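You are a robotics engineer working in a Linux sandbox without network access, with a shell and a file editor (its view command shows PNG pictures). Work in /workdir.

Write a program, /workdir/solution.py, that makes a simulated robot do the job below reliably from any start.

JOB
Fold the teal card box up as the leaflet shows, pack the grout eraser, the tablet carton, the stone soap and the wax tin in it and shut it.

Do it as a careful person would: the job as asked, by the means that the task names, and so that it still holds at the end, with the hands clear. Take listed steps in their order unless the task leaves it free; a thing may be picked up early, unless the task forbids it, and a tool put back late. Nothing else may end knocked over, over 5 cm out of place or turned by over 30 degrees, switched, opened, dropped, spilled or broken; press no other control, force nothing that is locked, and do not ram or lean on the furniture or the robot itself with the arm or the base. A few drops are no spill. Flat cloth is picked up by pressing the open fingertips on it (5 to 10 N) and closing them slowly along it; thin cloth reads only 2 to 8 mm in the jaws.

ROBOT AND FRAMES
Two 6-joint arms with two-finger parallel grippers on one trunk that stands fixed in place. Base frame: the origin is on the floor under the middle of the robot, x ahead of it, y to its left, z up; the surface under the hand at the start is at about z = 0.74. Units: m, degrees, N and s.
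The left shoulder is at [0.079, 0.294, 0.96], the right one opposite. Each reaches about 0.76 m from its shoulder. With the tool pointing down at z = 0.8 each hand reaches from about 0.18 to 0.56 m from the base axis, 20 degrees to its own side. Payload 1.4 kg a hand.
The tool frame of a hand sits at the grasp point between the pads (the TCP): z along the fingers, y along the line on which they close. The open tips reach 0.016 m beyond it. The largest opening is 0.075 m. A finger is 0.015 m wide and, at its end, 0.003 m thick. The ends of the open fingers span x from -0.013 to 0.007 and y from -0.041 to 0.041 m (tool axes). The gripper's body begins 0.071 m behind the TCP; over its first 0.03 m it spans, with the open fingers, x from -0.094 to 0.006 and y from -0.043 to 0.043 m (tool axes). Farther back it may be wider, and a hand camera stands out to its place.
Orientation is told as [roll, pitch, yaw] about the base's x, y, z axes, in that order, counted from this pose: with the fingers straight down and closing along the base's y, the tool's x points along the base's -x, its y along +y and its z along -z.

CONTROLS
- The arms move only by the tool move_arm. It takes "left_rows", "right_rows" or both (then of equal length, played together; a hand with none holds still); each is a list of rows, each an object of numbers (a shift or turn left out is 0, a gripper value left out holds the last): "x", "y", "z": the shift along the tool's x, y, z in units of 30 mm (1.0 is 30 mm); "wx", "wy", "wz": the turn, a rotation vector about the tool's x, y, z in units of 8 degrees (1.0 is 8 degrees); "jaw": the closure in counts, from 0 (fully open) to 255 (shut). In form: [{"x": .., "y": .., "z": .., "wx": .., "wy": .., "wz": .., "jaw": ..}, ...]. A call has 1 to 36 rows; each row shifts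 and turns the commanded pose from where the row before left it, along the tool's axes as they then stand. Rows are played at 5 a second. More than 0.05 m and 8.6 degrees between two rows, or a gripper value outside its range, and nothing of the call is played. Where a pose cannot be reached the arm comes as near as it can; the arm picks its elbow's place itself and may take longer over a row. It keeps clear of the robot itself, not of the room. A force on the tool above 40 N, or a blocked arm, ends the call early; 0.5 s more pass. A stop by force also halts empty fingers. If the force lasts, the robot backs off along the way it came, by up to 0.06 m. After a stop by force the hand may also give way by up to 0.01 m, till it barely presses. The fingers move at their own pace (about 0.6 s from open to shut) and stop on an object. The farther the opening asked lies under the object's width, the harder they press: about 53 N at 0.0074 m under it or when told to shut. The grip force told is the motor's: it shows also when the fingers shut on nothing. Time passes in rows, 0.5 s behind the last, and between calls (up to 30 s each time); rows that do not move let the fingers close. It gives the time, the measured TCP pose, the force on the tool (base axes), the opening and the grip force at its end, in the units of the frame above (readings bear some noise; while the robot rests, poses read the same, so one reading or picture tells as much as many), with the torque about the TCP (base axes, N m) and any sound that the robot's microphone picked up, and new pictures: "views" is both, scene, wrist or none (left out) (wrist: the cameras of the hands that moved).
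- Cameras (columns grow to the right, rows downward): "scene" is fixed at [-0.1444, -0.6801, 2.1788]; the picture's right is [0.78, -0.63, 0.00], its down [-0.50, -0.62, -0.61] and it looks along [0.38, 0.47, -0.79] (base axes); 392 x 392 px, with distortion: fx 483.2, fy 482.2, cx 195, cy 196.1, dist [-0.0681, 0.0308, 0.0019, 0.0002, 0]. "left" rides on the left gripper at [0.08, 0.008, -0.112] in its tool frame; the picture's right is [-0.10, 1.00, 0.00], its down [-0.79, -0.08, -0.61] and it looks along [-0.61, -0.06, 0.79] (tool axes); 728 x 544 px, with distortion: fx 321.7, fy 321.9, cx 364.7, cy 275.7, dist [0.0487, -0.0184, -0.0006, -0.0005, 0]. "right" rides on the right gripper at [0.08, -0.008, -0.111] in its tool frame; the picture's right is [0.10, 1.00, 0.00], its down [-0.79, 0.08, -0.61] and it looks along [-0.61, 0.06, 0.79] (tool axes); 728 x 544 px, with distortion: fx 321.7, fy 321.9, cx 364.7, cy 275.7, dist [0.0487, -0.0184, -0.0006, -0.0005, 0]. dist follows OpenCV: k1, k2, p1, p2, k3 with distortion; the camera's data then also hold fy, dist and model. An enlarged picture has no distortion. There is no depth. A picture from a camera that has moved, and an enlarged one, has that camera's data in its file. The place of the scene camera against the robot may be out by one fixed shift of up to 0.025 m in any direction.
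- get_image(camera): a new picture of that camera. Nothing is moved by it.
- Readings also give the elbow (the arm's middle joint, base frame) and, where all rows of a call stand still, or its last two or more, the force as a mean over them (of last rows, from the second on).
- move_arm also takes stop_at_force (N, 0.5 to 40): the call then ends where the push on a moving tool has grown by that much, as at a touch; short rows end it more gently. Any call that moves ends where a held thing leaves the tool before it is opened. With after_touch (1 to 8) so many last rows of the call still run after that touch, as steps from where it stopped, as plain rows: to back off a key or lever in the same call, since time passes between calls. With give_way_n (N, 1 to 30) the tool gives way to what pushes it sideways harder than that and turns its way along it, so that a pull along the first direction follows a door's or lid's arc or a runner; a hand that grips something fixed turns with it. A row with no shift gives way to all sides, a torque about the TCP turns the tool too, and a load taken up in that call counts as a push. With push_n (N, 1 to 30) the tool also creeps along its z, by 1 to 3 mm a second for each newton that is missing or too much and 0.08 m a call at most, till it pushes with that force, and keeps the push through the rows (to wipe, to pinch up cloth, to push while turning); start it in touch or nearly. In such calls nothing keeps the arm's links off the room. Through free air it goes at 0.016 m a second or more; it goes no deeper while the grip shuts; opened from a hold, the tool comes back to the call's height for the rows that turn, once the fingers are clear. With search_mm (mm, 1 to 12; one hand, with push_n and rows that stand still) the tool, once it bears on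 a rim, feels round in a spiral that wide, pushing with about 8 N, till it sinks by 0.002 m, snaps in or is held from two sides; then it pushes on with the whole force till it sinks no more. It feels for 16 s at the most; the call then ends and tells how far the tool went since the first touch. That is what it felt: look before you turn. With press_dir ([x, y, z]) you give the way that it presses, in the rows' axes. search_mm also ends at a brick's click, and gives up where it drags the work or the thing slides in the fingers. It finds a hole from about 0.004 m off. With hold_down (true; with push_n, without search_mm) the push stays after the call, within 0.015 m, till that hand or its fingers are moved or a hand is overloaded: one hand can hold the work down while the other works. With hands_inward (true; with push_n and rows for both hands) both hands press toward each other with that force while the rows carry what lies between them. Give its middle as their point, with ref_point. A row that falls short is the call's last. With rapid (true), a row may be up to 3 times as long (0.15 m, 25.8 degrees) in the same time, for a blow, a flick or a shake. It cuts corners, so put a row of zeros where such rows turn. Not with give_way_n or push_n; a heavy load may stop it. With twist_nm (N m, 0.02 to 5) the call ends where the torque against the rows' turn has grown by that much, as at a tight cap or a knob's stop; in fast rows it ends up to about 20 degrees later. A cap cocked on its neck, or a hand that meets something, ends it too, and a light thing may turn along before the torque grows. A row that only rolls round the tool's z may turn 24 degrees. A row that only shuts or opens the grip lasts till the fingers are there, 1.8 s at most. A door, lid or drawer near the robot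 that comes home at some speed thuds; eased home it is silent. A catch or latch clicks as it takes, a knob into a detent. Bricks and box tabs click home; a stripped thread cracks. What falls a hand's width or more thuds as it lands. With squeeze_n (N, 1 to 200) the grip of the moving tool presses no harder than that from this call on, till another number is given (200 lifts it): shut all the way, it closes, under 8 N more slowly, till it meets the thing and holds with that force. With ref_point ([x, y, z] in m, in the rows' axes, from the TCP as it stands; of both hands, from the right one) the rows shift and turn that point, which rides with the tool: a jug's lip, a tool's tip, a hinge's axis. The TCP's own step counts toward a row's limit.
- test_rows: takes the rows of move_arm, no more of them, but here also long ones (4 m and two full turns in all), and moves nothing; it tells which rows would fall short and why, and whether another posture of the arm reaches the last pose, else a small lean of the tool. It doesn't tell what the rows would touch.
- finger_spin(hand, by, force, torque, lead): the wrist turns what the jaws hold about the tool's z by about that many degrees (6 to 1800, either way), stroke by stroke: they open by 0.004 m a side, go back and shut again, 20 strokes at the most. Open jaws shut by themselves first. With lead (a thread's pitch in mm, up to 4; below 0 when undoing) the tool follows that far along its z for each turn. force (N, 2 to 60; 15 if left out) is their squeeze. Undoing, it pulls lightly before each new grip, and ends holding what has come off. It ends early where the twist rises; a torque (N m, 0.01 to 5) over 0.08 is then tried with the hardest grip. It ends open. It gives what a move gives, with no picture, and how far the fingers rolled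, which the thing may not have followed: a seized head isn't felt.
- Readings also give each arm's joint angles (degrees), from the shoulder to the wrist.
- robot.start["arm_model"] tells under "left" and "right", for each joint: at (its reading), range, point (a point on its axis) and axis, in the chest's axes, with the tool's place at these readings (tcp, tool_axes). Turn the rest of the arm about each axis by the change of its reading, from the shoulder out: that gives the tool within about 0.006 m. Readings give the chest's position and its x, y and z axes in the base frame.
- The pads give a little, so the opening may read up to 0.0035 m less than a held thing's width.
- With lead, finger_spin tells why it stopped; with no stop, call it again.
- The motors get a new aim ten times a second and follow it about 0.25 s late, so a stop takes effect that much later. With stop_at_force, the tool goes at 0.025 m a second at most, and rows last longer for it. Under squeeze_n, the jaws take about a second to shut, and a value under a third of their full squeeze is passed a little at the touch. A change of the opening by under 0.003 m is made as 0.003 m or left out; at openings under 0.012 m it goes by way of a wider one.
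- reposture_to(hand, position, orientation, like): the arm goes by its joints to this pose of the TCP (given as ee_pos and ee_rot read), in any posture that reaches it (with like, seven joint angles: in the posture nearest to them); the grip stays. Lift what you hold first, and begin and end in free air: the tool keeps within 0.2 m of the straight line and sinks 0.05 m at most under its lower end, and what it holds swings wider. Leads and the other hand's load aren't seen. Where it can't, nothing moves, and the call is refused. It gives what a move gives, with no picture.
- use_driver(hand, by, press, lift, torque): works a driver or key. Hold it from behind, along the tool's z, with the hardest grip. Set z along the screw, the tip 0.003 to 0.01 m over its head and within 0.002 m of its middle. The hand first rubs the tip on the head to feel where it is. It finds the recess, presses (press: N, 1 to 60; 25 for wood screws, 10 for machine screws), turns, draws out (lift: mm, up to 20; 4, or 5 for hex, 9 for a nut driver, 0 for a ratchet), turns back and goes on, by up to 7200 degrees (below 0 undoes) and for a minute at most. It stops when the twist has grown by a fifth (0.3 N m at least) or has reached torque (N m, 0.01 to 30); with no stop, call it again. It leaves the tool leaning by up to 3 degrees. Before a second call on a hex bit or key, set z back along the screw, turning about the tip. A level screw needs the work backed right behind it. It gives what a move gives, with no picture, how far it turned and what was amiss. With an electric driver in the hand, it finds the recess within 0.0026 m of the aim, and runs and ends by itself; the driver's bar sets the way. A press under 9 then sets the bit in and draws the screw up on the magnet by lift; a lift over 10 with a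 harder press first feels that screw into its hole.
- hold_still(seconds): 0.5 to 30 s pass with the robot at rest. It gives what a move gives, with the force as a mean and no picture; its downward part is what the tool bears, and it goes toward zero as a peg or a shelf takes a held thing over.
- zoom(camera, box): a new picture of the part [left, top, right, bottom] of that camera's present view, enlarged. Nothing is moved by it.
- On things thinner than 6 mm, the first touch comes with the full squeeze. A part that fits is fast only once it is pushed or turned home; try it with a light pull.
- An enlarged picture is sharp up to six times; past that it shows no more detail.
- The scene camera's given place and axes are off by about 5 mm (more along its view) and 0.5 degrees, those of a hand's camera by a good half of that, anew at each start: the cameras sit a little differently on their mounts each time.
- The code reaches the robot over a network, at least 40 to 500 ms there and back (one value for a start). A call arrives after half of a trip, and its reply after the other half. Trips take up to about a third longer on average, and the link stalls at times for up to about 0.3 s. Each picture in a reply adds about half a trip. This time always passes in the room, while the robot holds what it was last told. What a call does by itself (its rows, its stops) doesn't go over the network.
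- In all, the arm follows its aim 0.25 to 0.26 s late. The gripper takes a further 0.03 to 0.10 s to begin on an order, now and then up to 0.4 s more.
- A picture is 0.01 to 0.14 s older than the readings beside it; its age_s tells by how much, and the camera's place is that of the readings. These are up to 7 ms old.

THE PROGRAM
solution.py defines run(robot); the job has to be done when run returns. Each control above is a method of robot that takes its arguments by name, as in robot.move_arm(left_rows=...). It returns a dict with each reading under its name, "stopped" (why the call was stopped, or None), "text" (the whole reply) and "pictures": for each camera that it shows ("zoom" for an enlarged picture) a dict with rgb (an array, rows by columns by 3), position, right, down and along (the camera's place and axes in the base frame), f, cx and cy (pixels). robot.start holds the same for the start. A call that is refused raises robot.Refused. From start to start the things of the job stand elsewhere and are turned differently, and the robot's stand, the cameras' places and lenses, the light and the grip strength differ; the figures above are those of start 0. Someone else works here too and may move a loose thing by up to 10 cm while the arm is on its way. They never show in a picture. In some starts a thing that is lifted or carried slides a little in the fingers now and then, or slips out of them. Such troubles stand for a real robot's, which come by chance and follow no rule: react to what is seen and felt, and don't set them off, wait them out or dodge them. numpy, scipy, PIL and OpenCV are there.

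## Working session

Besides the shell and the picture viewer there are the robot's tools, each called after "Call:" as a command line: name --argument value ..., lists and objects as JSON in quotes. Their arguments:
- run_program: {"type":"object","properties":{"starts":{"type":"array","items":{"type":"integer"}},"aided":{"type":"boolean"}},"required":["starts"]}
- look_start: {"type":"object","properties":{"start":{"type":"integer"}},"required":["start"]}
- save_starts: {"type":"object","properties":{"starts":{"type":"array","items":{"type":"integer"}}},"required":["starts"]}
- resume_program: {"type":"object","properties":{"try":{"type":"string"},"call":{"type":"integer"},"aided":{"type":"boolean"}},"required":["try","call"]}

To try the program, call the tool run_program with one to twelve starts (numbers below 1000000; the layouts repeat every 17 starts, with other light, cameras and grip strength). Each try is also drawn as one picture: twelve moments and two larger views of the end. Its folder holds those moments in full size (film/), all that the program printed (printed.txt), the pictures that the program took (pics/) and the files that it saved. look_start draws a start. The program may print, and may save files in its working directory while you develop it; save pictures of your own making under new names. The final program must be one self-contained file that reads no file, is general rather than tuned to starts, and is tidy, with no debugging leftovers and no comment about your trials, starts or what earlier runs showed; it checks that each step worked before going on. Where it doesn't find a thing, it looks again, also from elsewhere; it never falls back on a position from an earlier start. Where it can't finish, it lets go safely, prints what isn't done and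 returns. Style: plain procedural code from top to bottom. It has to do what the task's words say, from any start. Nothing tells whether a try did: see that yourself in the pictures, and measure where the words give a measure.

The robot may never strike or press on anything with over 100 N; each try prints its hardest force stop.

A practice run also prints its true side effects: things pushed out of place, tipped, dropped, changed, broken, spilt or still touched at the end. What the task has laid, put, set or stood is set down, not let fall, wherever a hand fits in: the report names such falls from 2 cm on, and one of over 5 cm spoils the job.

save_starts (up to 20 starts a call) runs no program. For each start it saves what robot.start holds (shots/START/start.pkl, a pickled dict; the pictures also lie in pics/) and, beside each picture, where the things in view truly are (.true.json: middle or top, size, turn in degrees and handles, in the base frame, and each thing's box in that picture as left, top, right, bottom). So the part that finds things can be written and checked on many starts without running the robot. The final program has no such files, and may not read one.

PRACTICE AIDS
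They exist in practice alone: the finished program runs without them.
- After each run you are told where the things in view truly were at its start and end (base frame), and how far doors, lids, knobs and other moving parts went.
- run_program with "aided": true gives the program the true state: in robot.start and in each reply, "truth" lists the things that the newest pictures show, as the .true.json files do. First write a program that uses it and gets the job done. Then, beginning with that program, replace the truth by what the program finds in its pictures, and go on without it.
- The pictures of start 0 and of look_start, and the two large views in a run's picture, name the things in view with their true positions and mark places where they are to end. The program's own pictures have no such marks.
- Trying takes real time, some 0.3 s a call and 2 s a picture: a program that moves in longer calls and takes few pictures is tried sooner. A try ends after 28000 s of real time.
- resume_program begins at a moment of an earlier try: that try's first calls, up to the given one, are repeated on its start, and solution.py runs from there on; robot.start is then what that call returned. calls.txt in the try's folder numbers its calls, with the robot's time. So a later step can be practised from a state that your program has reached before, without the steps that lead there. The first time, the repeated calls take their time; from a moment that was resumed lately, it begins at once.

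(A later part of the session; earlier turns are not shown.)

```bash
cd /workdir && cat src/e_fold.py
```

```text
# ---------------------------------------------------------------- shifting the box

SIDES_PLACE = (365, 315, -86)
EARS_PLACE = (400, 250, -10)
WINGS_PLACE = (305, 300, -90)
MAIN_PLACE = (358, 132, -1)
SIDE_TOP = 147
EAR_IN = 82
POSTURES = list(product((8, 18, -5, 28), (0, 50, -50, 85, -85)))


def lies_free(box, gap=22):
    """Whether the box, lying so, keeps clear of the other things on the table."""
    gaps = apply(box, box_points(world.folds))[:, None] - world.obstacles
    return not ((np.hypot(gaps[..., 0], gaps[..., 1]) < gap) & (gaps[..., 2] < 10)).any()


def drag(spots, press, pull, lean, spin):
    """Set the left fingertips down on the first of these spots and lead them through the others."""
    home = shoulderward("left", pose(p=spots[0]))
    R = leaning(home, lean, turn(spin * Z) @ home)
    approach("left", way(spots[0] + 45 * Z, R, jaw=0))
    move("left", touch_down(spots[0], R, press)
         + [way(b, R, pull * unit(b - a) - press * Z, step=16) for a, b in zip(spots, spots[1:])]
         + [way(spots[-1], R, rows=2), way(spots[-1] + 45 * Z, R)])


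def slide_blank(goal):
    """One step toward the goal: drag the flat blank by its floor, or shove it round by a front ear."""
    pivot, swing = vec(0, 140, 0), np.clip(goal[2] - yaw_of(world.box), -40, 40)
    swing *= abs(swing) > 7
    angles = np.linspace(0, swing * 1.15 + 4 * np.sign(swing), 7)
    arc = [apply(about(pivot, a * Z), (-np.sign(swing) * 139, -85, 0)) for a in angles]
    shoves = [(arc, 3, 2, *posture) for posture in POSTURES]
    for aside in (0, 35, 70, 105):
        landing = on_table(goal[0] + 10 * (swing != 0), goal[1] - 40 * (swing > 0) + aside, yaw_of(world.box) + swing)
        stages = [landing @ about(pivot, -swing * share * Z) for share in (0, 0.5, 1)]
        if all(lies_free(stage) for stage in stages):
            break
    shift = (inverse(world.box) @ stages[-1])[:3, 3] * (1, 1, 0)
    if swing and np.linalg.norm(shift) < 45 - aside / 4 and rehearse(choose, drag, shoves):
        choose(drag, shoves)
        world.box = world.box @ about(pivot, swing * Z)
        return
    spots = [shoulderward("left") * (40, 28, 0) * k + CARD * Z for k in (1, 0, -1)]
    spots.sort(key=lambda spot: abs(np.linalg.norm(apply(world.box, spot + shift / 2)[:2] - (60, 300)) - 370))
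    choose(drag, [([spot, spot + shift + 12 * unit(shift)], 10, 5, *posture) for posture in POSTURES for spot in spots])
    world.box = world.box @ pose(p=shift)


def side_grip(name, y=0, pitch=0, camera=-Y, height=14):
    """A grip from above on a standing side."""
    frame, angle = crease_frame(name), world.folds[name]
    R = astride(angle, np.sign(frame[:3, 1] @ camera), pitch)
    return placed(frame, [way(along(angle) * height + y * frame[1, :3], R)])[0]


def take(hand, grip):
    approach(hand, way(grip.p - 60 * grip.R[:, 2], grip.R, jaw=36))
    move(hand, [way(grip.p, grip.R, step=15), way(grip.p, grip.R, jaw=0, rows=3)])


def carry(hand, grip, tilt=np.eye(4), press=0):
    """Bring the gripped box to where world.box says, tilted or pressed down."""
    move(hand, placed(tilt, [way(grip.p, grip.R, -press * Z, step=16, rows=3)]))


def shift_box(place, share, name, camera, pitch):
    now, grip = vec(*world.box[:2, 3], yaw_of(world.box)), side_grip(name, 0, pitch, camera, 27)
    take("left", grip)
    stages = [inverse(world.box) @ on_table(*now + (place - now) * s) for s in np.linspace(0, share, 4)[1:]]
    move("left", [placed(stage, [way(grip.p, grip.R, step=16)])[0] for stage in stages])
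    if not world.rehearsal:
        world.goods = {name: world.box @ stages[-1] @ inverse(world.box) @ T if in_the_box(name) else T for name, T in world.goods.items()}
    world.box = world.box @ stages[-1]
    let_go("left")


def move_box(place):
    """Slide the box to a place by one of its sides, in stages if the wrist can't turn that far."""
    standing = [name for name in ("side-", "side+") if world.folds[name] > 60]
    park("right")
    if not standing:
        return slide_blank(place)
    choose(shift_box, product([place], (1, 0.6, 0.35), standing, (-Y, Y), (0, 12, 24)))


def let_go(hand, opening=36):
    p, R = aimed(hand)
    move(hand, [way(p, R), way(p, R, jaw=opening, rows=3), way(p - 65 * R[:, 2], R, step=25)])


# ---------------------------------------------------------------- folding

def astride(angle, side, pitch=0):
    """Tool axes in a crease's frame for fingers on both faces of a panel at this angle, the camera to one side."""
    return tool(-along(angle) * np.cos(np.radians(pitch)) - side * Y * np.sin(np.radians(pitch)), side * Y)


def pry(name, length=45, roll=40, press=22, back=22, squeeze=12, pace=5):
    """Start a flat panel: one fingertip pins the card behind the crease while the other lifts the panel's edge."""
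    hand, frame = "left", crease_frame(name)
    side = np.sign(shoulderward(hand, frame)[1])
    outer, opening = np.sign(astride(90, side)[0, 1]), min(length + back + 8, 75)
    edge, R = vec(length + 5, 0, -CARD / 2), astride(87.5, side)
    middle = edge + (-opening / 2, 0, CARD / 2)
    approach(hand, placed(frame, [way(middle + 35 * Z, R, jaw=opening)])[0])
    move(hand, placed(frame, [way(middle + 6 * Z, R)]))
    settle(hand)
    move(hand, placed(frame, touch_down(middle, R, press * 0.7)[1:] + [way(middle, R, -press * 0.7 * Z, jaw=0, rows=2)]),
         squeeze_n=squeeze)
    width = opening - 8 if world.rehearsal else world.reply[hand + "_opening"] * 1000
    pinned = vec(length - width - 1.5, 0, CARD / 2)
    move(hand, placed(frame, [way(pinned, astride(90 + angle, side), -press * Z, finger(-outer, width))
                              for angle in np.arange(roll, -2, -pace)[::-1]]))
    move(hand, placed(frame, [way(pinned, astride(90 + roll, side), -6 * Z, finger(-outer), jaw=75, rows=2),
                              way(pinned + 45 * Z, astride(100, side), at=finger(-outer))]), squeeze_n=200)


def bend(name, top, dwell, offset, depth, pitch):
    """Take a panel between the fingers and bend it far past upright against the table, as card springs back."""
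    hand, now, flat = "left", crease_frame(name), crease_frame(name, {})
    side, angle = np.sign(shoulderward(hand, now)[1]), max(world.folds[name], 40)
    foot, R, outer = offset * side * Y, astride(angle, side, pitch), np.sign(astride(90, side)[0, 1])

    def held(angle, load=0):
        return way(foot + along(angle) * depth, astride(angle, side, pitch), -(2 + load / 110) * Z, moment=-load * Y)

    if world.folds[name] < 36:
        tip, length = finger(outer, 34), PANELS[name].length
        low = max(3 - now[2, 3] / 2, -10) + 0.25 * length * along(world.folds[name])[2]
        ways = [way(foot + (length + 17, 0, 40), R, at=tip, jaw=34), way(foot + (length + 13, 0, low), R, at=tip),
                way(foot + (length - 15, 0, low), R, at=tip, step=10), way(held(angle).p, R, jaw=10, rows=3)]
    else:
        ways = [way(foot + along(angle) * 75, R, jaw=36), way(held(angle).p, R, step=12)]
    ways = placed(now, ways + [way(held(angle).p, R, jaw=0, rows=2)])
    approach(hand, ways[0])
    angles = np.linspace(angle + 10, top, int((top - angle) / 6.5))
    move(hand, ways[1:] + placed(flat, [held(a, 2.5 * a) for a in angles]))
    wait(dwell)
    rest = 0.6 * top
    R = astride(rest, side, pitch)
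    move(hand, placed(flat, [held(a) for a in np.linspace(top, rest, 9)[1:]])
         + placed(now, [way(held(rest).p, R), way(held(rest).p, R, jaw=30, rows=2), way(foot + along(rest) * 80, R)]))
    world.folds[name] = rest


def bend_up(name, top, dwell, offset=0, depth=21):
    choose(bend, [(name, top, dwell, offset, depth, pitch) for pitch in (15, 25, 5)])


def raise_side(name):
    if world.folds[name] > 15:
        return bend_up(name, SIDE_TOP, 17)
    pry(name, roll=40 if world.folds[name] < 3 else 35)
    world.folds[name] = 20
    if world.rehearsal:
        raise_side(name)


def turn_ear(name, camera, top=153, dwell=17):
    """Take an ear from above and turn it far round its crease, as card springs back."""
    frame = crease_frame(name, {"side" + name[-1]: (world.folds["side" + name[-1]] + 90) / 2})
    up, start, rest = np.sign(frame[2, 1]) * Y, world.folds[name], 0.585 * top

    def held(angle, height=3, load=0, **more):
        return way(along(angle) * (34 + 4 * camera) + height * up, tool(-up, camera * along(angle)), -load / 100 * up,
                   moment=-load * Y, **more)

    approach("left", placed(frame, [held(start, 55, jaw=34)])[0])
    move("left", placed(frame, [held(start, step=14), held(start, jaw=0, rows=3)]
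                        + [held(a, load=3 * a) for a in np.arange(top, start, -6.9)[::-1]]))
    wait(dwell)
    move("left", placed(frame, [held(a) for a in np.linspace(top, rest, 10)[1:]]
                        + [held(rest), held(rest, jaw=24, rows=2), held(rest, 55)]))
    world.folds[name] = rest


def fold_ears(end):
    """The right hand pins the box at its front while the left folds the ears at one end in."""
    spot = vec(0, -148, CARD) if end == "front" else vec(0, -54, 42)
    hold_down("right", spot, leaning(-Y, 52, -X))
    for name in (end + " ear+", end + " ear-"):
        if world.folds[name] < EAR_IN:
            choose(turn_ear, [(name, -1), (name, 1)])
    park("left")
    lift_off("right")


def chain_way(y, z, lean, opening, force=(0, 0), **more):
    """The right hand's inner fingertip at a point of the front wall's path."""
    R = leaning(-Y, lean, -X)
    return way((10, y, z), R, (0, *force), finger(np.sign(R[1, 1]), opening), opening, **more)


def start_front():
    """The left hand tips the box up so that the right can get a finger under the front and bend it up."""
    grip, tilt = side_grip("side-", 15, -15), about(vec(0, 115, 0), -11 * X)
    take("left", grip)
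    carry("left", grip, tilt)
    approach("right", chain_way(-185, 45, 48, 0))
    move("right", [chain_way(-168, 22, 48, 0), chain_way(-138, 18, 48, 0)])
    carry("left", grip, press=12)
    move("right", [chain_way(-130, 45, 42, 0, (1.5, 2)), chain_way(-108, 70, 38, 0, (2.5, 2)),
                   chain_way(-78, 76, 34, 0, (4, 0))])
    wait(2)
    move("right", [chain_way(-125, 52, 40, 0), chain_way(-175, 60, 40, 0), chain_way(-185, 120, 30, 0, step=30)])
    world.folds.update(front=38, top=20, inner=5)
    park("right")
    carry("left", grip)
    let_go("left")


def stand_front():
    """Ways that push the front wall upright, with the right hand's inner fingertip on the inner wall."""
    front, top, inner = (world.folds[name] for name in ("front", "top", "inner"))

    def off(name, y, gap, front=front):
        return apply(panel_poses({"front": front, "top": top, "inner": inner})[name], (0, y, -gap))[1:]

    if front + top + inner > 130:
        spots = [off("front", -100, gap, a) + (38, 42) for a, gap in ((front, 20), ((front + 90) / 2, 0), (90, 0))]
        return [chain_way(spots[0][0] - 15, 130, 48, 56)] + [chain_way(*spot, 48, 56, (2 * i, 0)) for i, spot in enumerate(spots)]
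    y, z = np.minimum(off("inner", -162, 15), off("inner", -143, 13))
    lean = min(40, np.degrees(np.arcsin(min(1, (z - 14) / 52))))
    return ([chain_way(y - 20, 110, lean, 52), chain_way(y - 5, z, lean, 52)]
            + [chain_way(*off("inner", -143, 0, a), 40, 52, (2, 0)) for a in ((front + 88) / 2, 88)])


ROLL_OVER = [(-51, 75, 40, 52, (4, -2)), (-39, 64, 38, 52, (3, -5)), (-34, 49, 30, 52, (1, -7.5)),
             (-34, 32, 22, 46, (0.5, -9))]


def lock_front():
    """Push the front over the ears, roll its inner wall down and pinch it in."""
    hold_down("left", vec(0, 24, CARD), leaning(Y, 38, -X), 15)
    ways = stand_front()
    approach("right", ways[0])
    move("right", ways[1:] + [chain_way(*stop, rows=2) for stop in ROLL_OVER if stop[1] < ways[-1].p[2]])
    force = insist("right", chain_way(-36, 22, 12, 34, (1, -9)), -Z, 4, 17)
    force = insist("right", chain_way(-43, 15, 3, 25, (2, -force)), -Z, 4, 17)
    move("right", [chain_way(-50, 14, 0, 17, (2, -5), rows=2), chain_way(-63, 14, 0, 0, (1, -2), rows=3)], may_slip=True)
    move("right", [chain_way(-63, 14, 0, 0, (1, -4)), chain_way(-63, 10, 0, 0, (1, -18), rows=4)], may_slip=True, squeeze_n=10)
    p, R = in_box("right")
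    over = vec(p[0], p[1] + 1, 64)
    move("right", [way(p, R, -8 * Z, rows=2), way(p, R, -4 * Z, jaw=44, rows=3), way(over, R)], squeeze_n=200)
    move("right", [way(over, R, jaw=0, rows=2), way(over - 6 * Z, R)])
    settle("right")
    move("right", touch_down(over - 16 * Z, R, 17)[1:])
    wait(2)
    lift_off("right")
    park("right")
    lift_off("left")
    world.folds.update(front=90, top=90, inner=90)


def back_way(radius, slope, force=0):
    """The left hand's shut fingertips behind the lid, so far from the back wall's foot and at this slope."""
    out = vec(0, *along(slope)[::2])
    return way(PANELS["back"].point + radius * out, turn(22 * Z) @ leaning(Y, 48, -X), force * cross(X, out), jaw=0)


def raise_back(pitch):
    """The right hand tips the box up so that the left can get under the lid and raise the back wall."""
    grip, tilt = side_grip("side+", -18, pitch), about(vec(0, -66.5, 0), 8 * X)
    park("left")
    take("right", grip)
    carry("right", grip, tilt)
    approach("left", back_way(250, 14))
    move("left", [back_way(235, 5), back_way(188, 6)])
    carry("right", grip, press=10)
    move("left", [back_way(*stop) for stop in ((186, 25, 0.5), (178, 45, 1), (152, 60, 1.5), (122, 71, 2), (98, 82, 2.5),
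                                               (95, 91, 3.5))])
    move("left", [back_way(*stop) for stop in ((115, 74), (155, 58), (200, 36), (245, 32))])
    world.folds.update(back=35, lid=12)
    park("left")
    carry("right", grip)
    let_go("right")


def lid_way(back, lid, push=0, press=0, reach=62, opening=42, rows=2):
    """The left hand's front fingertip on the lid, so far from its hinge; on a low lid both fingertips lie flat."""
    frame = crease_frame("lid", {"back": back}) @ pose(turn(-lid * Y))
    R, force = leaning(Y, min(180 - back - lid, 48), -X), vec(0, -push, -press)
    lever = frame[:3, 0] * (min(reach, 180 / max(press, 1)) - reach)
    return way(apply(frame, (reach, 0, -2)), R, force, finger(-np.sign(R[1, 1]), opening), opening, rows=rows,
               moment=cross(lever, force))


def front_way(y, z, push=0, press=0, rows=1):
    return way((0, y, z), leaning(-Y, 50, -X), (0, push, -press), jaw=0, rows=rows)


def flap_way(lid, flap, push, press=0, rows=2):
    """The right hand's shut fingertips on the flap, pushing against its spring."""
    T = panel_poses({"back": 91 - push / 2, "lid": lid, "flap": flap})["flap"]
    return way(apply(T, (0, 260, -2)), leaning(-Y, 50, -X), push * T[:3, 2] - press * Z, jaw=0, rows=rows)


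def lower_lid():
    """The right hand stops the box while the left pushes the back upright and the lid over, so that the wings go in."""
    park("left")
    approach("right", front_way(-105, 75))
    move("right", [front_way(-85, 38), front_way(-70, 38, 2)])
    back, lid = world.folds["back"], world.folds["lid"]
    path = [lid_way(*stop) for stop in ((52, 12, 2, 0, 80, 0), (58, 12, 2.5, 0.5, 62, 0), (68, 14, 2.5, 1, 62, 20),
                                        (80, 18, 3, 1), (91, 23, 3, 1), (91, 40, 3, 2), (91, 54, 2.5, 3))
            if stop[0] + stop[1] > back + lid]
    start, off = lid_way(back - 6, lid, 0, 0, 100, 0), 45 * Y
    approach("left", way(start.p + off + (0, 10, 25), start.R, at=start.at, jaw=start.jaw))
    move("left", [way(start.p + off, start.R, at=start.at), start] + path + [lid_way(90, 62, 2, 5, rows=3)])


def tuck_flap():
    """The left holds the lid half shut, the right bends the flap in, and both bring it down behind the front wall."""
    move("right", [front_way(-105, 42), front_way(-100, 100), flap_way(63, 52, 0), flap_way(64, 70, 1.5), flap_way(65, 85, 3)])
    move("left", [lid_way(90, 62, 4, 6)])
    force = insist("right", flap_way(66, 110, 4), Y, 3, 9)
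    together([lid_way(90, 78, 4, 7, rows=5)], [flap_way(80, 108, force, 1, rows=5)])
    together([lid_way(90, 85, 0, 9, rows=4)], [front_way(-75, 54, rows=4)])
    move("right", [front_way(-110, 100)])
    park("right")


def press_lid():
    """Press the lid level with both fingertips, and keep it so while its creases give."""
    move("left", [lid_way(89, 92, 0.5, 13, rows=4)])
    wait(12)
    lift_off("left", 120)
    world.folds.update(back=87, lid=90, flap=88)


def shut_lid():
    lower_lid()
    tuck_flap()
    press_lid()


def press_lid_again():
    start = lid_way(88, world.folds["lid"])
    approach("left", way(start.p + 50 * Z, start.R, at=start.at, jaw=start.jaw))
    move("left", [start])
    press_lid()


def open_lid(spin):
    """The right hand pins the front wall while the left sweeps the lid back down to the table."""
    poses, R = panel_poses(world.folds), turn(spin * Z) @ leaning(Y, 0, -X)
    edge = apply(poses["flap"], (0, 271, 0))
    start = vec(0, edge[1] - 22, min(edge[2], apply(poses["lid"], (0, 234, 0))[2]) - 28)
    slope = np.degrees(np.arctan2(start[2], start[1] - 66.5))
    hold_down("right", vec(0, -54, 42), leaning(-Y, 52, -X))
    approach("left", way(start + 70 * Z, R, jaw=0))
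    arc = [way(vec(0, 66.5, 4) + 128 * along(a)[[1, 0, 2]], R, step=14) for a in np.arange(0, slope - 8, 15)[::-1]]
    move("left", [way(start, R)] + arc + [way(arc[-1].p, R, -4 * Z, rows=2)])
    wait(3)
    move("left", [way(arc[-1].p + (0, -30, 50), R), way(arc[-1].p + (0, -70, 160), R)])
    world.folds.update(back=25, lid=20)
    park("left")
    lift_off("right")
```

```bash
cd /workdir && cat src/g_main.py src/f_pack.py
```

```text
# ---------------------------------------------------------------- the job

def back_off():
    """Set down what is held, let go, and lift low hands clear; a hand that pins the box goes last."""
    for hand in sorted(HANDS, key=lambda hand: -world.reply[hand + "_opening"]):
        (p, R), opening = aimed(hand), world.reply[hand + "_opening"] * 1000
        carrying = opening > 20 and world.reply[hand + "_gripper_force"] > 10
        ways = [way((*p[:2], 12), R, step=10)] if carrying and p[2] > 20 else []
        p = ways[0].p if ways else p
        if p[2] < 130:
            away, jaw = p + 12 * Z - 35 * R[:, 2], opening + (14 if carrying else 28) if opening > 1 else None
            ways += [way(p, R, jaw=jaw, rows=3), way(p + 12 * Z, R), way(away, R), way(away + 60 * Z, R)]
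        for w in ways:
            with suppress(Trouble):
                move(hand, [w], squeeze_n=200)


def try_once(what, check, step, *arguments):
    """Do a step, let go if it goes wrong, and look at what came of it."""
    try:
        step(*arguments)
    except Trouble as trouble:
        print(f"Trouble with {what}: {trouble}.")
        world.cramped = str(trouble) == "out of reach"
        back_off()
    try:
        check()
    except Trouble:
        back_off()
        check()


def attempt(what, done, check, step, *arguments, tries=4):
    """Try a step till it is seen to be done."""
    for _ in range(tries):
        if not done():
            try_once(what, check, step, *arguments)
    if not done():
        raise Trouble(f"{what} didn't succeed")


def find_place(usual, step, *arguments):
    """The new place nearest to the usual one where the box lies free and the step is within easy reach."""
    now, weights = vec(*world.box[:2, 3], yaw_of(world.box)), (1, 1, 2)
    shifts = sorted(product((0, -20, 20, -40, 40), (0, 30, -30, 60, 90), (0, 10, -10, 20, -20, 30)),
                    key=lambda shift: np.linalg.norm(vec(*shift) * weights))
    places = [place for place in np.add(usual, shifts) if np.linalg.norm((place - now) * weights) > 14]
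    for margin, place in product((7, 4), places):
        if lies_free(on_table(*place)) and rehearse(step, *arguments, margin=margin, box=on_table(*place)):
            return place
    raise Trouble("there is no room")


def make_room(usual, step, *arguments):
    """Move the box if a step can't be done where it lies."""
    for _ in range(16):
        if not world.cramped and rehearse(step, *arguments):
            return
        place, world.cramped = find_place(usual, step, *arguments), False
        try_once("moving the box", survey, move_box, place)
    raise Trouble("the box can't be moved")


def at_place(usual, step, *arguments):
    make_room(usual, step, *arguments)
    step(*arguments)


def fold(what, names, least, usual, step, *arguments, tries=4, also=lambda: True):
    """Do a folding step till the panels are seen to stand at the least angle."""
    attempt(what, lambda: all(world.folds[name] > angle for name, angle in zip(names, least)) and also(),
            lambda: survey(*names), at_place, usual, step, *arguments, tries=tries)


def move_tray(goal, check):
    def arrived():
        return np.linalg.norm((world.tray - goal)[:3, 3]) < 20 and abs(yaw_of(inverse(goal) @ world.tray)) < 12

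    grips = list(product([goal], ((83, 0), (-83, 0), (0, 108), (0, -108)), (1, -1), (0, 15)))
    attempt("moving the tray", arrived, check, choose, slide_tray, grips)


def find_goods_and_tray():
    find_goods(*GOODS)
    find_tray()


def clear_the_way():
    """Find the goods, and slide their tray aside if it lies where both hands have to work."""
    find_goods_and_tray()
    intrusion = max([y for x, y, _ in world.obstacles if x < 480], default=0)
    if intrusion > 45:
        world.tray_home = world.tray
        move_tray(pose(p=(15 - intrusion) * Y) @ world.tray, find_goods_and_tray)


def raise_sides():
    for name in ("side+", "side-"):
        fold("raising a side", [name], [80], SIDES_PLACE, raise_side, name, tries=9)
    world.live += [name for name in PANELS if "ear" in name]


def close_front():
    chain_names = ["front", "top", "inner"]
    fold("folding the front ears", ["front ear+", "front ear-"], [EAR_IN] * 2, EARS_PLACE, fold_ears, "front")
    fold("raising the front wall", chain_names, [20], EARS_PLACE, start_front)
    world.clicks = 0
    fold("locking the front wall", chain_names, [78], MAIN_PLACE, lock_front, tries=6, also=lambda: world.clicks)
    locked = chain_names + ["front ear+", "front ear-", "side+", "side-"]
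    world.folds.update(dict.fromkeys(locked, 90))
    world.live = [name for name in world.live if name not in locked]


def close_back():
    fold("folding the back ears", ["back ear+", "back ear-"], [EAR_IN] * 2, MAIN_PLACE, fold_ears, "back")
    fold("raising the back wall", ["back", "lid", "flap"], [25], MAIN_PLACE, choose, raise_back, [(15,), (25,), (35,)])


def shape_lid():
    for name in ("wing-", "wing+"):
        fold("folding a wing", [name], [86], WINGS_PLACE, bend_up, name, 154, 20, -10, 19)
    fold("folding the flap", ["flap"], [48], MAIN_PLACE, bend_up, "flap", 114, 0.5, 18, 19)


def packed(name):
    """Whether a thing lies in the box, clear of where the lid's wings and flap come down."""
    return in_the_box(name, (78.5, 60))


def pack_and_shut():
    for name in GOODS:
        if not packed(name):
            pack(name)
    shut_lid()


def check_packing(name):
    find_goods(name)
    survey()


def pack_goods():
    for _ in range(3):
        with suppress(Trouble):
            make_room(MAIN_PLACE, pack_and_shut)
        for name in GOODS:
            attempt(f"packing the {name}", lambda: packed(name), lambda: check_packing(name), at_place, MAIN_PLACE, pack, name, tries=5)
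        make_room(MAIN_PLACE, shut_lid)
        find_goods(*GOODS)
        if all(map(packed, GOODS)):
            return
    raise Trouble("the goods don't lie in the box")


def check_lid():
    survey("back", "lid", "flap")


def lid_beyond(back, lid):
    return world.folds["back"] > back and world.folds["lid"] > lid


def close_lid():
    """Shut the lid; if it springs open, lay it back and see to the wings, the flap and the goods before the next try."""
    for _ in range(4):
        try_once("shutting the lid", check_lid, at_place, MAIN_PLACE, shut_lid)
        if lid_beyond(72, 70) and not lid_beyond(82, 85):
            try_once("pressing the lid", check_lid, at_place, MAIN_PLACE, press_lid_again)
        if lid_beyond(79, 82):
            return
        attempt("opening the lid", lambda: world.folds["back"] + world.folds["lid"] < 72, check_lid,
                at_place, MAIN_PLACE, choose, open_lid, [(0,), (25,), (50,)])
        shape_lid()
        pack_goods()
    raise Trouble("the lid doesn't stay shut")


def put_tray_back():
    if world.tray_home is not None:
        world.goods, world.obstacles = {}, apply(world.tray_home, TRAY_TOP)
        attempt("pushing the box aside", lambda: lies_free(world.box), survey, push_box_aside, tries=5)
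        move_tray(world.tray_home, find_tray)


def run(robot):
    begin(robot)
    steps = {"find the blank": find_blank, "find the goods": clear_the_way, "raise the sides": raise_sides,
             "fold and lock the front wall": close_front, "raise the back wall": close_back,
             "fold the lid's wings and flap": shape_lid, "pack the goods": pack_goods, "shut the lid": close_lid,
             "put the tray back": put_tray_back}
    try:
        for name in list(steps):
            steps[name]()
            del steps[name]
    except Trouble as trouble:
        print(f"Stopped, as {trouble}. Not done: {'; '.join(steps)}.")
        back_off()
    for hand in HANDS:
        with suppress(Trouble):
            park(hand)


# ---------------------------------------------------------------- packing

def slide_tray(goal, spot, camera, pitch):
    """Take the tray by its rim and slide it to the goal."""
    spot, ahead = vec(*spot, TRAY_FLOOR), camera * cross(Z, unit((*spot, 0)))
    start, end, R = inverse(world.box) @ world.tray, inverse(world.box) @ goal, leaning(ahead, pitch, ahead)
    if world.rehearsal:
        world.obstacles = world.obstacles[:0]
    park("left")
    approach("right", placed(start, [way(spot + 60 * Z, R, jaw=28)])[0])
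    move("right", placed(start, touch_down(spot, R, 3) + [way(spot, R, -2 * Z, jaw=0, rows=4)])
         + placed(end, [way(spot, R, -2 * Z + 3 * unit((end[:3, :3].T @ (end - start)[:3, 3])), step=12)]))
    let_go("right", 28)
    if not world.rehearsal:
        world.tray = goal


def push_box_aside():
    park("left")
    approach("right", front_way(-110, 70))
    move("right", [front_way(-90, 24), front_way(-5, 24, 1.5, rows=8), front_way(-40, 30), front_way(-60, 110)])
    world.box = world.box @ pose(p=60 * Y)


def footprint(name, T, grown=(0, 0)):
    """The level bounds, in the box's frame, of a thing that lies at T there."""
    corners = apply(T, good_corners(name))[:, :2]
    return corners.min(0) - grown, corners.max(0) + grown


def free_slot(name):
    """A thing's place in the box, or the nearest free one if another thing has come to lie there."""
    usual, half = vec(*GOODS[name].slot, CARD), vec(*GOODS[name].size[:2]) / 2
    taken = [footprint(other, inverse(world.box) @ T) for other, T in world.goods.items() if other != name and in_the_box(other)]

    def cost(slot):
        low, high = footprint(name, pose(p=slot), (1, 4))
        overlaps = [max(0, (np.minimum(high, b) - np.maximum(low, a)).min()) for a, b in taken]
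        return 5 * sum(overlaps) + np.linalg.norm(slot - usual) / 2

    spots = product(*(np.linspace(-limit, limit, 15) for limit in (72, 49) - half), [CARD])
    return min([usual, *map(np.array, spots)], key=cost)

def grips(hand, frame, yaws, tilts):
    """By pitch, the least tilted tool axes within easy reach for a grip across a thing that lies at frame."""
    found = {}
    for pitch, tilt, yaw in product((0, 7, 14, 21, 28), tilts, yaws):
        if pitch not in found:
            R = turn(tilt * X) @ turn(yaw * Z) @ leaning(X, pitch, X)
            qs = (joints_for(hand, way(height * Z, R), frame) for height in (76, 6))
            if all(q is not None and easy(hand, q, world.rehearsal or 2) for q in qs):
                found[pitch] = R, abs(tilt)
    return found


def plan_packing(name, slot):
    """A hand, and tool axes for taking a thing and for setting it down, that tilt it as little as may be."""
    any_way, tilts = name == "wax tin", (0, 8, 16) if slot[1] > 0 else (0,)
    for hand in ("right", "left"):
        puts = grips(hand, world.box @ pose(p=slot), (0, 180, 30, -30, 60, -60)[:6 if any_way else 2], tilts)
        takes = puts and grips(hand, world.goods[name], range(0, 360, 45 if any_way else 180), (0, 7, -7))
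        plans = [(abs(a - b) + 0.1 * a + takes[a][1] + puts[b][1] / 2, a, b) for a, b in product(takes, puts) if abs(a - b) < 15]
        if plans:
            return hand, takes[min(plans)[1]][0], puts[min(plans)[2]][0]
    raise Trouble(f"the {name} is out of reach")


def offset_seen(hand, name, frame):
    """How a thing that should lie at this frame of the box's is seen to be shifted and turned against it."""
    expected = world.box @ frame
    seen = expected if world.rehearsal else fit_good([look(hand)], name, expected[2, 3] - TABLE)
    if seen is None:
        return None
    offset = inverse(expected) @ seen
    return vec(*offset[:2, 3], 0), 0 if name == "wax tin" else (yaw_of(offset) + 90) % 180 - 90


def held_width(hand, name):
    width = GOODS[name].size[1] if world.rehearsal else world.reply[hand + "_opening"] * 1000 + 1.5
    if width < 14:
        raise Trouble(f"the {name} isn't in the fingers")
    return width


def pack(name):
    """Take a thing across its width, with a last look from just above it, and set it down in its place in the box."""
    if world.rehearsal:
        world.obstacles = world.obstacles[:0]
    width, place = GOODS[name].size[1], free_slot(name)
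    hand, pick, put = plan_packing(name, place)
    lying, slot = inverse(world.box) @ world.goods[name], pose(p=place + abs(put[2, 1]) * width / 2 * Z)
    park(OTHER[hand])
    approach(hand, placed(lying, [way(76 * Z, pick, jaw=min(width + (10 if in_the_box(name) else 24), 75))])[0])
    move(hand, placed(lying, [way(30 * Z, pick)]))
    shift, spin = offset_seen(hand, name, lying) or (100 * X, 0)
    if np.linalg.norm(shift) > 20 or abs(spin) > 20:
        raise Trouble(f"the {name} has been moved")
    lying = lying @ pose(turn(spin * Z), shift)
    move(hand, placed(lying, [way(27 * Z, pick)]))
    settle(hand)
    move(hand, placed(lying, [way(6 * Z, pick, step=10), way(6 * Z, pick, jaw=0, rows=5)]), squeeze_n=25)
    move(hand, placed(lying, [way(74 * Z, pick)]))
    held_width(hand, name)
    approach(hand, placed(slot, [way(74 * Z, put)])[0])
    move(hand, placed(slot, [way(32 * Z, put)]))
    width = held_width(hand, name)
    shift, spin = offset_seen(hand, name, pose(p=in_box(hand)[0] - 2 * Z)) or (0 * X, 0)
    if 7 < np.linalg.norm(shift) < 25 or 12 < abs(spin) < 30:
        slot = slot @ inverse(pose(turn(spin * Z), shift))
        move(hand, placed(slot, [way(32 * Z, put)]))
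    settle(hand)
    move(hand, placed(slot, [way(6 * Z, put, step=10), way(6 * Z, put, jaw=width + 7, rows=3), way(76 * Z, put)]), squeeze_n=200)
    if not world.rehearsal:
        world.goods[name] = world.box @ pose(p=place)
```

```bash
cd /workdir && cat src/a_core.py src/d_moves.py
```

```text
from contextlib import suppress
from itertools import islice, product
from types import SimpleNamespace

import cv2
import numpy as np
from scipy.ndimage import map_coordinates
from scipy.optimize import least_squares
from scipy.spatial.transform import Rotation

# Lengths are in mm, forces in N and angles in degrees; only joint angles are in radians.
HANDS = ("left", "right")
OTHER = {"left": "right", "right": "left"}
SIDE = {"left": 1, "right": -1}
X, Y, Z = np.eye(3)
TABLE = 740.0
TIP = np.array([-1.5, 0.0, 16.0])
STIFFNESS = np.array([75, 75, 80, 15, 11, 10]) * 1000.0
FRICTION_LAG = np.radians([0.15, 0.8, 0.7, 0.4, 0.4, 0.4])
FLEX = np.array([0, 0.9, 0.5, 7.5, 0, 0]) * 1e-6
BACKLASH = np.radians([0, 0, 0, 0.15, 0.25, 0.25])
USUAL_ERRORS = np.r_[np.zeros(13), -0.7, np.zeros(3)]
ERROR_SPREAD = np.r_[0.5, 0.4, 0.5, 2, 1.5, 2.5, [0.22] * 3, [2.7] * 3, 0.3, 0.25, 10, 5, 2]

world = SimpleNamespace()


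class Trouble(Exception):
    """A step that could not be brought off."""


# ---------------------------------------------------------------- geometry

def vec(*v):
    return np.array(v, float)


def unit(v):
    return np.asarray(v, float) / np.linalg.norm(v)


def turn(rotation_vector):
    return cv2.Rodrigues(np.radians(np.asarray(rotation_vector, float)))[0]


def turn_of(R):
    return np.degrees(Rotation.from_matrix(R).as_rotvec())


def pose(R=np.eye(3), p=(0, 0, 0)):
    T = np.eye(4)
    T[:3, :3], T[:3, 3] = R, p
    return T


def apply(T, points):
    return np.asarray(points, float) @ T[:3, :3].T + T[:3, 3]


def inverse(T):
    return pose(T[:3, :3].T, -T[:3, :3].T @ T[:3, 3])


def about(point, rotation_vector):
    R = turn(rotation_vector)
    return pose(R, point - R @ point)


def nudge(six):
    return pose(turn(six[:3]), six[3:])


def tool(z, x):
    """Tool axes with the fingers along z and the camera's side toward x."""
    z = unit(z)
    x = unit(np.asarray(x, float) - z * np.dot(z, x))
    return np.stack([x, np.cross(z, x), z], 1)


def leaning(toward, angle, x):
    """Tool axes that lean from straight down toward a direction, with the camera's side toward x."""
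    return tool(-Z * np.cos(np.radians(angle)) - unit(toward) * np.sin(np.radians(angle)), x)


def on_table(x, y, yaw):
    return pose(turn(yaw * Z), (x, y, TABLE))


def yaw_of(T):
    return np.degrees(np.arctan2(T[1, 0], T[0, 0]))


def heading(angle):
    return vec(np.cos(np.radians(angle)), np.sin(np.radians(angle)), 0)


# ---------------------------------------------------------------- arms

def make_arm(start, hand):
    model, used = start["arm_model"][hand], [0, 1, 3, 4, 5, 6]
    chest = pose(np.array(start["chest axes"]).T, np.array(start["chest position"]) * 1000)
    axes = np.array(model["axis"])[used] @ chest[:3, :3].T
    home = pose(Rotation.from_matrix(np.array(model["tool_axes"]).T).as_matrix(), np.array(model["tcp"]) * 1000)
    told = SimpleNamespace(zero=np.radians(model["at"])[used], limits=np.radians(model["range"])[used],
                           points=apply(chest, np.array(model["point"])[used] * 1000),
                           axes=axes / np.linalg.norm(axes, axis=1)[:, None], home=chest @ home)
    return SimpleNamespace(**vars(told), told=told, adrift=False)


def set_errors(arm, errors):
    """Make the arm's true chain from the told one: joint offsets, the camera's seat, the base's tilt and shift."""
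    told = arm.told
    base = pose(p=errors[14:]) @ about(told.points[0], (*errors[12:14], 0))
    arm.zero, arm.camera = told.zero - np.radians(errors[:6]), arm.seat @ nudge(errors[6:12])
    arm.points, arm.axes, arm.home = apply(base, told.points), told.axes @ base[:3, :3].T, base @ told.home


def chain(arm, q):
    """The tool's pose, and a point on each joint's axis with its direction."""
    R, t, points, axes = np.eye(3), np.zeros(3), np.empty((6, 3)), np.empty((6, 3))
    for i in range(6):
        points[i], axes[i] = R @ arm.points[i] + t, R @ arm.axes[i]
        R = R @ cv2.Rodrigues(arm.axes[i] * (q[i] - arm.zero[i]))[0]
        t = points[i] - R @ arm.points[i]
    return pose(R, t) @ arm.home, points, axes


def cross(a, b):
    return a[..., [1, 2, 0]] * b[..., [2, 0, 1]] - a[..., [2, 0, 1]] * b[..., [1, 2, 0]]


def solve_joints(arm, goal, q, rounds=40, margin=0.0):
    """Joint angles that bring the tool nearest to goal, and the miss that is left."""
    for _ in range(rounds):
        T, points, axes = chain(arm, q)
        miss = np.r_[goal[:3, 3] - T[:3, 3], 200 * cv2.Rodrigues(goal[:3, :3] @ T[:3, :3].T)[0].ravel()]
        if abs(miss).max() < 0.02:
            break
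        J = np.hstack([cross(axes, T[:3, 3] - points), 200 * axes]).T
        step = np.linalg.solve(J.T @ J + 10 * np.eye(6), J.T @ miss)
        q = np.clip(q + step * min(1, 0.4 / abs(step).max()), arm.limits[:, 0] + margin, arm.limits[:, 1] - margin)
    return q, np.linalg.norm(miss)


def sag(arm, q):
    """How far the links hang beyond the motors' readings under their own weight."""
    T, points, axes = chain(arm, q)
    torque = np.zeros(6)
    for mass, centre, last in ((0.9, points[1:3].mean(0), 1), (1.2, points[2:4].mean(0), 2),
                               (0.4, points[4], 3), (0.7, apply(T, (-40, 0, -130)), 5)):
        torque[:last + 1] += (cross(axes, centre - points) @ (-9.81 * mass * Z))[:last + 1]
    return FLEX * torque + BACKLASH * np.tanh(torque / 100)


def read_pose(hand):
    R = Rotation.from_euler("xyz", world.reply[hand + "_ee_rot"], degrees=True).as_matrix() @ np.diag([-1, 1, -1])
    return pose(R, np.array(world.reply[hand + "_ee_pos"]) * 1000)


def read_joints(hand):
    rough = np.radians(world.reply[hand + "_joint angles"])[[0, 1, 3, 4, 5, 6]]
    return solve_joints(world.arms[hand].told, read_pose(hand), rough, 3)[0]


def true_joints(hand):
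    arm, q = world.arms[hand], read_joints(hand)
    return q + sag(arm, q)


def tool_pose(hand):
    return chain(world.arms[hand], true_joints(hand))[0]


def rebase(hand):
    """Take up planning from where the arm now rests."""
    arm = world.arms[hand]
    arm.command, arm.q, arm.trim = read_pose(hand), true_joints(hand), np.zeros(6)
    arm.push, arm.lag = np.zeros(6), np.zeros(6)


def begin(robot):
    world.robot, world.reply, world.rehearsal, world.clicks, world.cramped = robot, robot.start, 0, 0, False
    world.box, world.folds, world.live = on_table(420, 100, 0), dict.fromkeys(PANELS, 0.0), []
    world.goods, world.tray, world.tray_home, world.obstacles = {}, None, None, np.zeros((0, 3))
    world.arms = {hand: make_arm(robot.start, hand) for hand in HANDS}
    for hand, arm in world.arms.items():
        arm.seat = inverse(read_pose(hand)) @ camera_pose(robot.start["pictures"][hand])
        set_errors(arm, USUAL_ERRORS)
        rebase(hand)


def call(control, **arguments):
    """Use one of the robot's controls and take in its reply."""
    try:
        world.reply = world.reply | getattr(world.robot, control)(**arguments)
    except world.robot.Refused as refusal:
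        world.reply = world.reply | {"stopped": str(refusal), "text": "", "pictures": {}}
    if "out of reach" in world.reply["text"]:
        world.reply["stopped"] = "out of reach"
    if "heard" in world.reply["text"]:
        world.clicks += world.reply["text"].split("heard")[1].split("\n")[0].count("click")


# ---------------------------------------------------------------- motion

def way(p, R, force=(0, 0, 0), at=TIP, jaw=None, step=20, rows=1, moment=(0, 0, 0)):
    """A waypoint in the box's frame: the tool's point `at` goes to p and pushes there with `force`."""
    return SimpleNamespace(p=np.asarray(p, float), R=R, force=np.asarray(force, float), at=np.asarray(at, float),
                           jaw=jaw, step=step, rows=rows, moment=np.asarray(moment, float))


def placed(frame, ways):
    """Waypoints given in another frame."""
    R = frame[:3, :3]
    return [way(apply(frame, w.p), R @ w.R, R @ w.force, w.at, w.jaw, w.step, w.rows, R @ w.moment) for w in ways]


def trace(hand, ways, box):
    """Joint angles, joint loads and jaw orders, row by row, for straight runs through the waypoints."""
    arm = world.arms[hand]
    q, push, samples = arm.q, arm.push, []
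    for w in ways:
        T, before = chain(arm, q)[0], push
        p0, p1, spin = apply(T, w.at), apply(box, w.p), turn_of(box[:3, :3] @ w.R @ T[:3, :3].T)
        n = int(np.ceil(max(w.rows, np.linalg.norm(p1 - p0) / w.step, np.linalg.norm(spin) / 7)))
        for s in np.arange(1, n + 1) / n:
            R, p = turn(spin * s) @ T[:3, :3], p0 + (p1 - p0) * s
            q, miss = solve_joints(arm, pose(R, p - R @ w.at), q, 12)
            if miss > 8 or world.rehearsal and not easy(hand, q):
                raise Trouble(f"the {hand} hand can't reach")
            _, points, axes = chain(arm, q)
            push = before * (1 - s) + s * (cross(axes, p - points) @ box[:3, :3] @ w.force + axes @ box[:3, :3] @ w.moment)
            samples.append((q, push, w.jaw))
    return samples


def commands(hand, samples, reach, swing):
    """Rows that lead the soft joints through the samples, ahead by their friction and load."""
    arm, rows = world.arms[hand], []
    for q, push, jaw in samples:
        arm.lag = np.clip(arm.lag + (q - arm.q) / np.radians(0.15), -1, 1)
        arm.trim = arm.trim * np.exp(-abs(q - arm.q) / np.radians(4))
        arm.q, arm.push = q, push
        aim = q - sag(arm, q) + push / STIFFNESS + arm.lag * FRICTION_LAG + arm.trim
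        goal = chain(arm.told, np.clip(aim, *arm.limits.T))[0]
        change = inverse(arm.command) @ goal
        shift, spin = change[:3, 3], turn_of(change[:3, :3])
        n = int(np.ceil(max(1, np.linalg.norm(shift) / reach, np.linalg.norm(spin) / swing)))
        group = []
        for i in range(n):
            values = np.r_[turn(-spin * i / n) @ shift / n / 30, spin / n / 8]
            group.append(dict(zip(("x", "y", "z", "wx", "wy", "wz"), map(float, values))))
        if jaw is not None:
            group[0]["jaw"] = float(np.clip(255 * (1 - jaw / 75), 0, 255))
        rows.append(group)
        arm.command = goal
    return rows


def play(samples, **options):
    """Play the hands' samples together; returns why they were stopped, if they were."""
    if world.rehearsal:
        for hand, run in samples.items():
            world.arms[hand].q, world.arms[hand].push, _ = run[-1]
        return None
    limits = (140, 24) if options.get("rapid") else (48, 8.3)
    groups = {hand: commands(hand, s, *limits) for hand, s in samples.items()}
    rows = {hand: [] for hand in groups}
    for i in range(max(map(len, groups.values()))):
        for hand in groups:
            rows[hand] += groups[hand][i] if i < len(groups[hand]) else []
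        longest = max(map(len, rows.values()))
        for hand in groups:
            rows[hand] += [{"x": 0.0}] * (longest - len(rows[hand]))
    for i in range(0, longest, 36):
        call("move_arm", **{hand + "_rows": r[i:i + 36] for hand, r in rows.items()}, **options)
        if world.reply["stopped"]:
            reset = "now the measured one" in world.reply["text"]
            for hand in HANDS if reset else rows:
                rebase(hand)
                world.arms[hand].adrift = not reset
            break
    return world.reply["stopped"]


def move(hand, ways, may_slip=False, **options):
    """Lead a hand through waypoints; where a panel may slip between the fingers, both hands push on after that stop."""
    other = world.arms[OTHER[hand]]
    pinning = [(other.q, other.push, None)] * 2
    stopped = play({hand: trace(hand, ways, world.box)}, **options)
    if may_slip and stopped and "left the tool" in stopped:
        stopped = play({hand: trace(hand, ways[-1:], world.box), OTHER[hand]: pinning}, **options)
    if stopped:
        raise Trouble(stopped)


    stopped = play({"left": trace("left", left, world.box), "right": trace("right", right, world.box)})
    if stopped:
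        raise Trouble(stopped)


def wait(seconds):
    if not world.rehearsal:
        call("hold_still", seconds=seconds)


def settle(hand, within=1.2, at=TIP):
    """Work off what friction has left of the last move; only in free air."""
    arm = world.arms[hand]
    for _ in range(0 if world.rehearsal else 4):
        q = true_joints(hand)
        if np.linalg.norm(apply(chain(arm, q)[0], at) - apply(chain(arm, arm.q)[0], at)) < within:
            return
        short = arm.q - q
        matters = abs(short) > np.radians([0.05, 0.08, 0.08, 0.15, 0.15, 0.3])
        onward = matters & (short * arm.lag > 0)
        arm.trim = np.where(onward, arm.trim + 0.6 * short, np.where(matters, 0, arm.trim))
        arm.lag = np.where(matters & ~onward, np.sign(short), arm.lag)
        play({hand: [(arm.q, arm.push, None)] * 2})


def joint_run(start, goal, pace=14):
    """A straight run in joint space, row by row."""
    n = int(np.ceil(max(1, (np.degrees(abs(goal - start)) * (1.6, 1.6, 1.3, 1, 1, 0.7)).max() / pace)))
    return np.linspace(start, goal, n + 1)[1:]


def in_box(hand, at=TIP):
    """Where a point of the tool is, and the tool's axes, in the box's frame."""
    T = inverse(world.box) @ tool_pose(hand)
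    return apply(T, at), T[:3, :3]


def finger(sign, opening=75.0):
    """The inner edge of one fingertip, in the tool's frame."""
    return TIP + sign * opening / 2 * Y


# ---------------------------------------------------------------- getting about

HULL = np.array([(x, y, z) for z, xs, ys in ((16, (0,), (-40, 0, 40)), (-20, (-38, 4), (-45, 0, 45)),
                                             (-60, (-95, -45, 6), (-55, 0, 55)), (-105, (55, 105), (-24, 24)),
                                             (-150, (-75, -15), (-30, 30))) for x in xs for y in ys], float)
SOLID = HULL * np.where(HULL[:, 2:] > -30, (1, 0.2, 1), 1)


def joints_for(hand, w, box=None, q=None, margin=1):
    """Joint angles for a waypoint, or None if it is out of reach."""
    arm, box = world.arms[hand], world.box if box is None else box
    R = box[:3, :3] @ w.R
    q, miss = solve_joints(arm, pose(R, apply(box, w.p) - R @ w.at), arm.zero if q is None else q, 30, np.radians(margin))
    return q if miss < 1 else None


def body_gap(hand, q):
    """How far the fingers, the gripper's motor, its corners and the camera stay ahead of the robot's own body."""
    parts = apply(chain(world.arms[hand], q)[0], [(0, 0, 0), (-44, 0, -125), (-94, 43, -85), (-94, -43, -85), (85, 0, -115)])
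    return (parts[:, 0] - (232, 212, 180, 180, 195) + (0, 0, 25, 25, 45) * (parts[:, 2] > 935)).min()


def easy(hand, q, margin=None):
    """Whether a posture keeps a margin from the joints' ends, the robot's body and the things not being worked on."""
    arm, margin = world.arms[hand], margin or world.rehearsal
    low, high = np.degrees(arm.limits.T)
    low[2] = 18
    if (np.degrees(q) < low + margin).any() or (np.degrees(q) > high - margin).any():
        return False
    gaps = apply(chain(arm, q)[0], SOLID)[:, None] - world.obstacles
    clash = world.rehearsal and ((np.hypot(gaps[..., 0], gaps[..., 1]) < 17 + 2 * margin) & (gaps[..., 2] < 8)).any()
    return body_gap(hand, q) > 2 * margin and not clash


def rehearse(step, *arguments, margin=2, box=None):
    """Whether a step can be done in easy postures; it is tried on the model alone."""
    kept = world.arms, world.box, world.folds, world.obstacles, world.rehearsal
    world.folds = dict(world.folds)
    world.arms = {hand: SimpleNamespace(**vars(arm)) for hand, arm in world.arms.items()}
    world.box, world.rehearsal = world.box if box is None else box, max(margin, world.rehearsal)
    try:
        step(*arguments)
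        return True
    except Trouble:
        return False
    finally:
        world.arms, world.box, world.folds, world.obstacles, world.rehearsal = kept


def choose(step, options):
    """Do a step with the first of the options that is within reach."""
    for option in options:
        if rehearse(step, *option):
            return step(*option)
    raise Trouble("no posture reaches")


def headroom(hand, qs):
    """How far the hand stays above the table and all that is on it, at each of these joint angles."""
    hull = np.array([apply(chain(world.arms[hand], q)[0], HULL) for q in qs])
    things = np.vstack([apply(world.box, box_points(world.folds)), world.obstacles])
    near = np.linalg.norm(hull[:, :, None, :2] - things[:, :2], axis=-1) < 30
    return (hull[..., 2] - np.where(near, things[:, 2], TABLE).max(-1)).min(-1)


def shifted(hand, q, by):
    arm = world.arms[hand]
    return solve_joints(arm, pose(p=by) @ chain(arm, q)[0], q, margin=0.03)[0]


def route(hand, goal):
    """Samples of a run to these joint angles that passes over everything."""
    start, best = world.arms[hand].q, None
    for by in (0 * Z, 40 * Z, 80 * Z, 80 * Z + 40 * X, 140 * Z, 140 * Z + 40 * X, 200 * Z):
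        ends = [shifted(hand, q, by) for q in (start, goal)]
        crossing = np.linspace(*ends, 12)
        room = min(headroom(hand, crossing).min(), 15 + min(body_gap(hand, q) for q in crossing))
        if best is None or room > best[0]:
            best = room, [start, *ends, goal] if by.any() else [start, goal]
        if room > 15:
            break
    return best[1]


def astray(hand):
    arm = world.arms[hand]
    return not world.rehearsal and (arm.adrift or np.linalg.norm((read_pose(hand) - arm.command)[:3, 3]) > 22)


def take_stock(hand):
    """Make an arm's aim known again by sending it to the pose that it reads; only in free air."""
    position, orientation, like = ([*map(float, world.reply[hand + name])] for name in ("_ee_pos", "_ee_rot", "_joint angles"))
    call("reposture_to", hand=hand, position=position, orientation=orientation, like=like)
    rebase(hand)
    world.arms[hand].adrift = bool(world.reply["stopped"])


def travel(goals, jaw=None):
    """Bring hands through free air to the given joint angles; an arm whose aim has slipped is sent again, slowly."""
    for again in (False, True):
        samples = {}
        for hand, goal in goals.items():
            stops = [world.arms[hand].q, goal] if world.rehearsal else route(hand, goal)
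            samples[hand] = [(q, np.zeros(6), jaw) for a, b in zip(stops, stops[1:]) for q in joint_run(a, b)]
            samples[hand].append(samples[hand][-1])
        stopped = play(samples, rapid=not again)
        if stopped and (again or stopped != "out of reach"):
            raise Trouble(stopped)
        if any(map(astray, goals)):
            wait(1)
        goals = {hand: goal for hand, goal in goals.items() if stopped or astray(hand)}
        if again or not goals:
            return
        for hand in goals:
            take_stock(hand)


def approach(hand, w):
    goal = joints_for(hand, w)
    if goal is None:
        raise Trouble(f"the {hand} hand can't reach")
    travel({hand: goal}, w.jaw)


def parking(hand):
    arm = world.arms[hand]
    return solve_joints(arm, pose(tool(-Z, -X), (300, SIDE[hand] * 430, 980)), arm.zero)[0]


def park(*hands):
    goals = {hand: parking(hand) for hand in hands if abs(world.arms[hand].q - parking(hand)).max() > 0.1}
    if goals and not world.rehearsal:
        travel(goals)


def aimed(hand, at=TIP):
    """Where a point of the tool was last sent, and the tool's axes, in the box's frame."""
    arm = world.arms[hand]
    T = inverse(world.box) @ chain(arm, arm.q)[0]
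    return apply(T, at), T[:3, :3]


def shoulderward(hand, frame=np.eye(4)):
    """The level direction to the hand's shoulder from a frame's origin, in that frame."""
    T = world.box @ frame
    return T[:3, :3].T @ unit((world.arms[hand].points[0] - T[:3, 3]) * (1, 1, 0))


def touch_down(spot, R, press):
    """Ways that set the fingertips down gently and then press."""
    return [way(spot + 12 * Z, R), way(spot - 2 * Z, R, step=7), way(spot, R, -press * Z, rows=3)]


def hold_down(hand, spot, R, press=13):
    """Pin the box to the table with the shut fingertips."""
    park(OTHER[hand])
    approach(hand, way((*spot[:2], 90), R, jaw=0))
    move(hand, touch_down(spot, R, press))


def insist(hand, w, direction, within=5, limit=20):
    """Push ever harder in a direction till the tool gets to the waypoint; gives the force that it took."""
    force = w.force @ direction
    for _ in range(4):
        move(hand, [way(w.p, w.R, w.force + (force - w.force @ direction) * direction, w.at, w.jaw, rows=2)], may_slip=True)
        short = (w.p - in_box(hand, w.at)[0]) @ direction
        if world.rehearsal or short < within or force >= limit:
            break
        force = min(force + 0.4 * short, limit)
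    return force


def lift_off(hand, height=90):
    p, R = aimed(hand)
    move(hand, [way(p, R, rows=2), way((*p[:2], height), R, step=35)])
```

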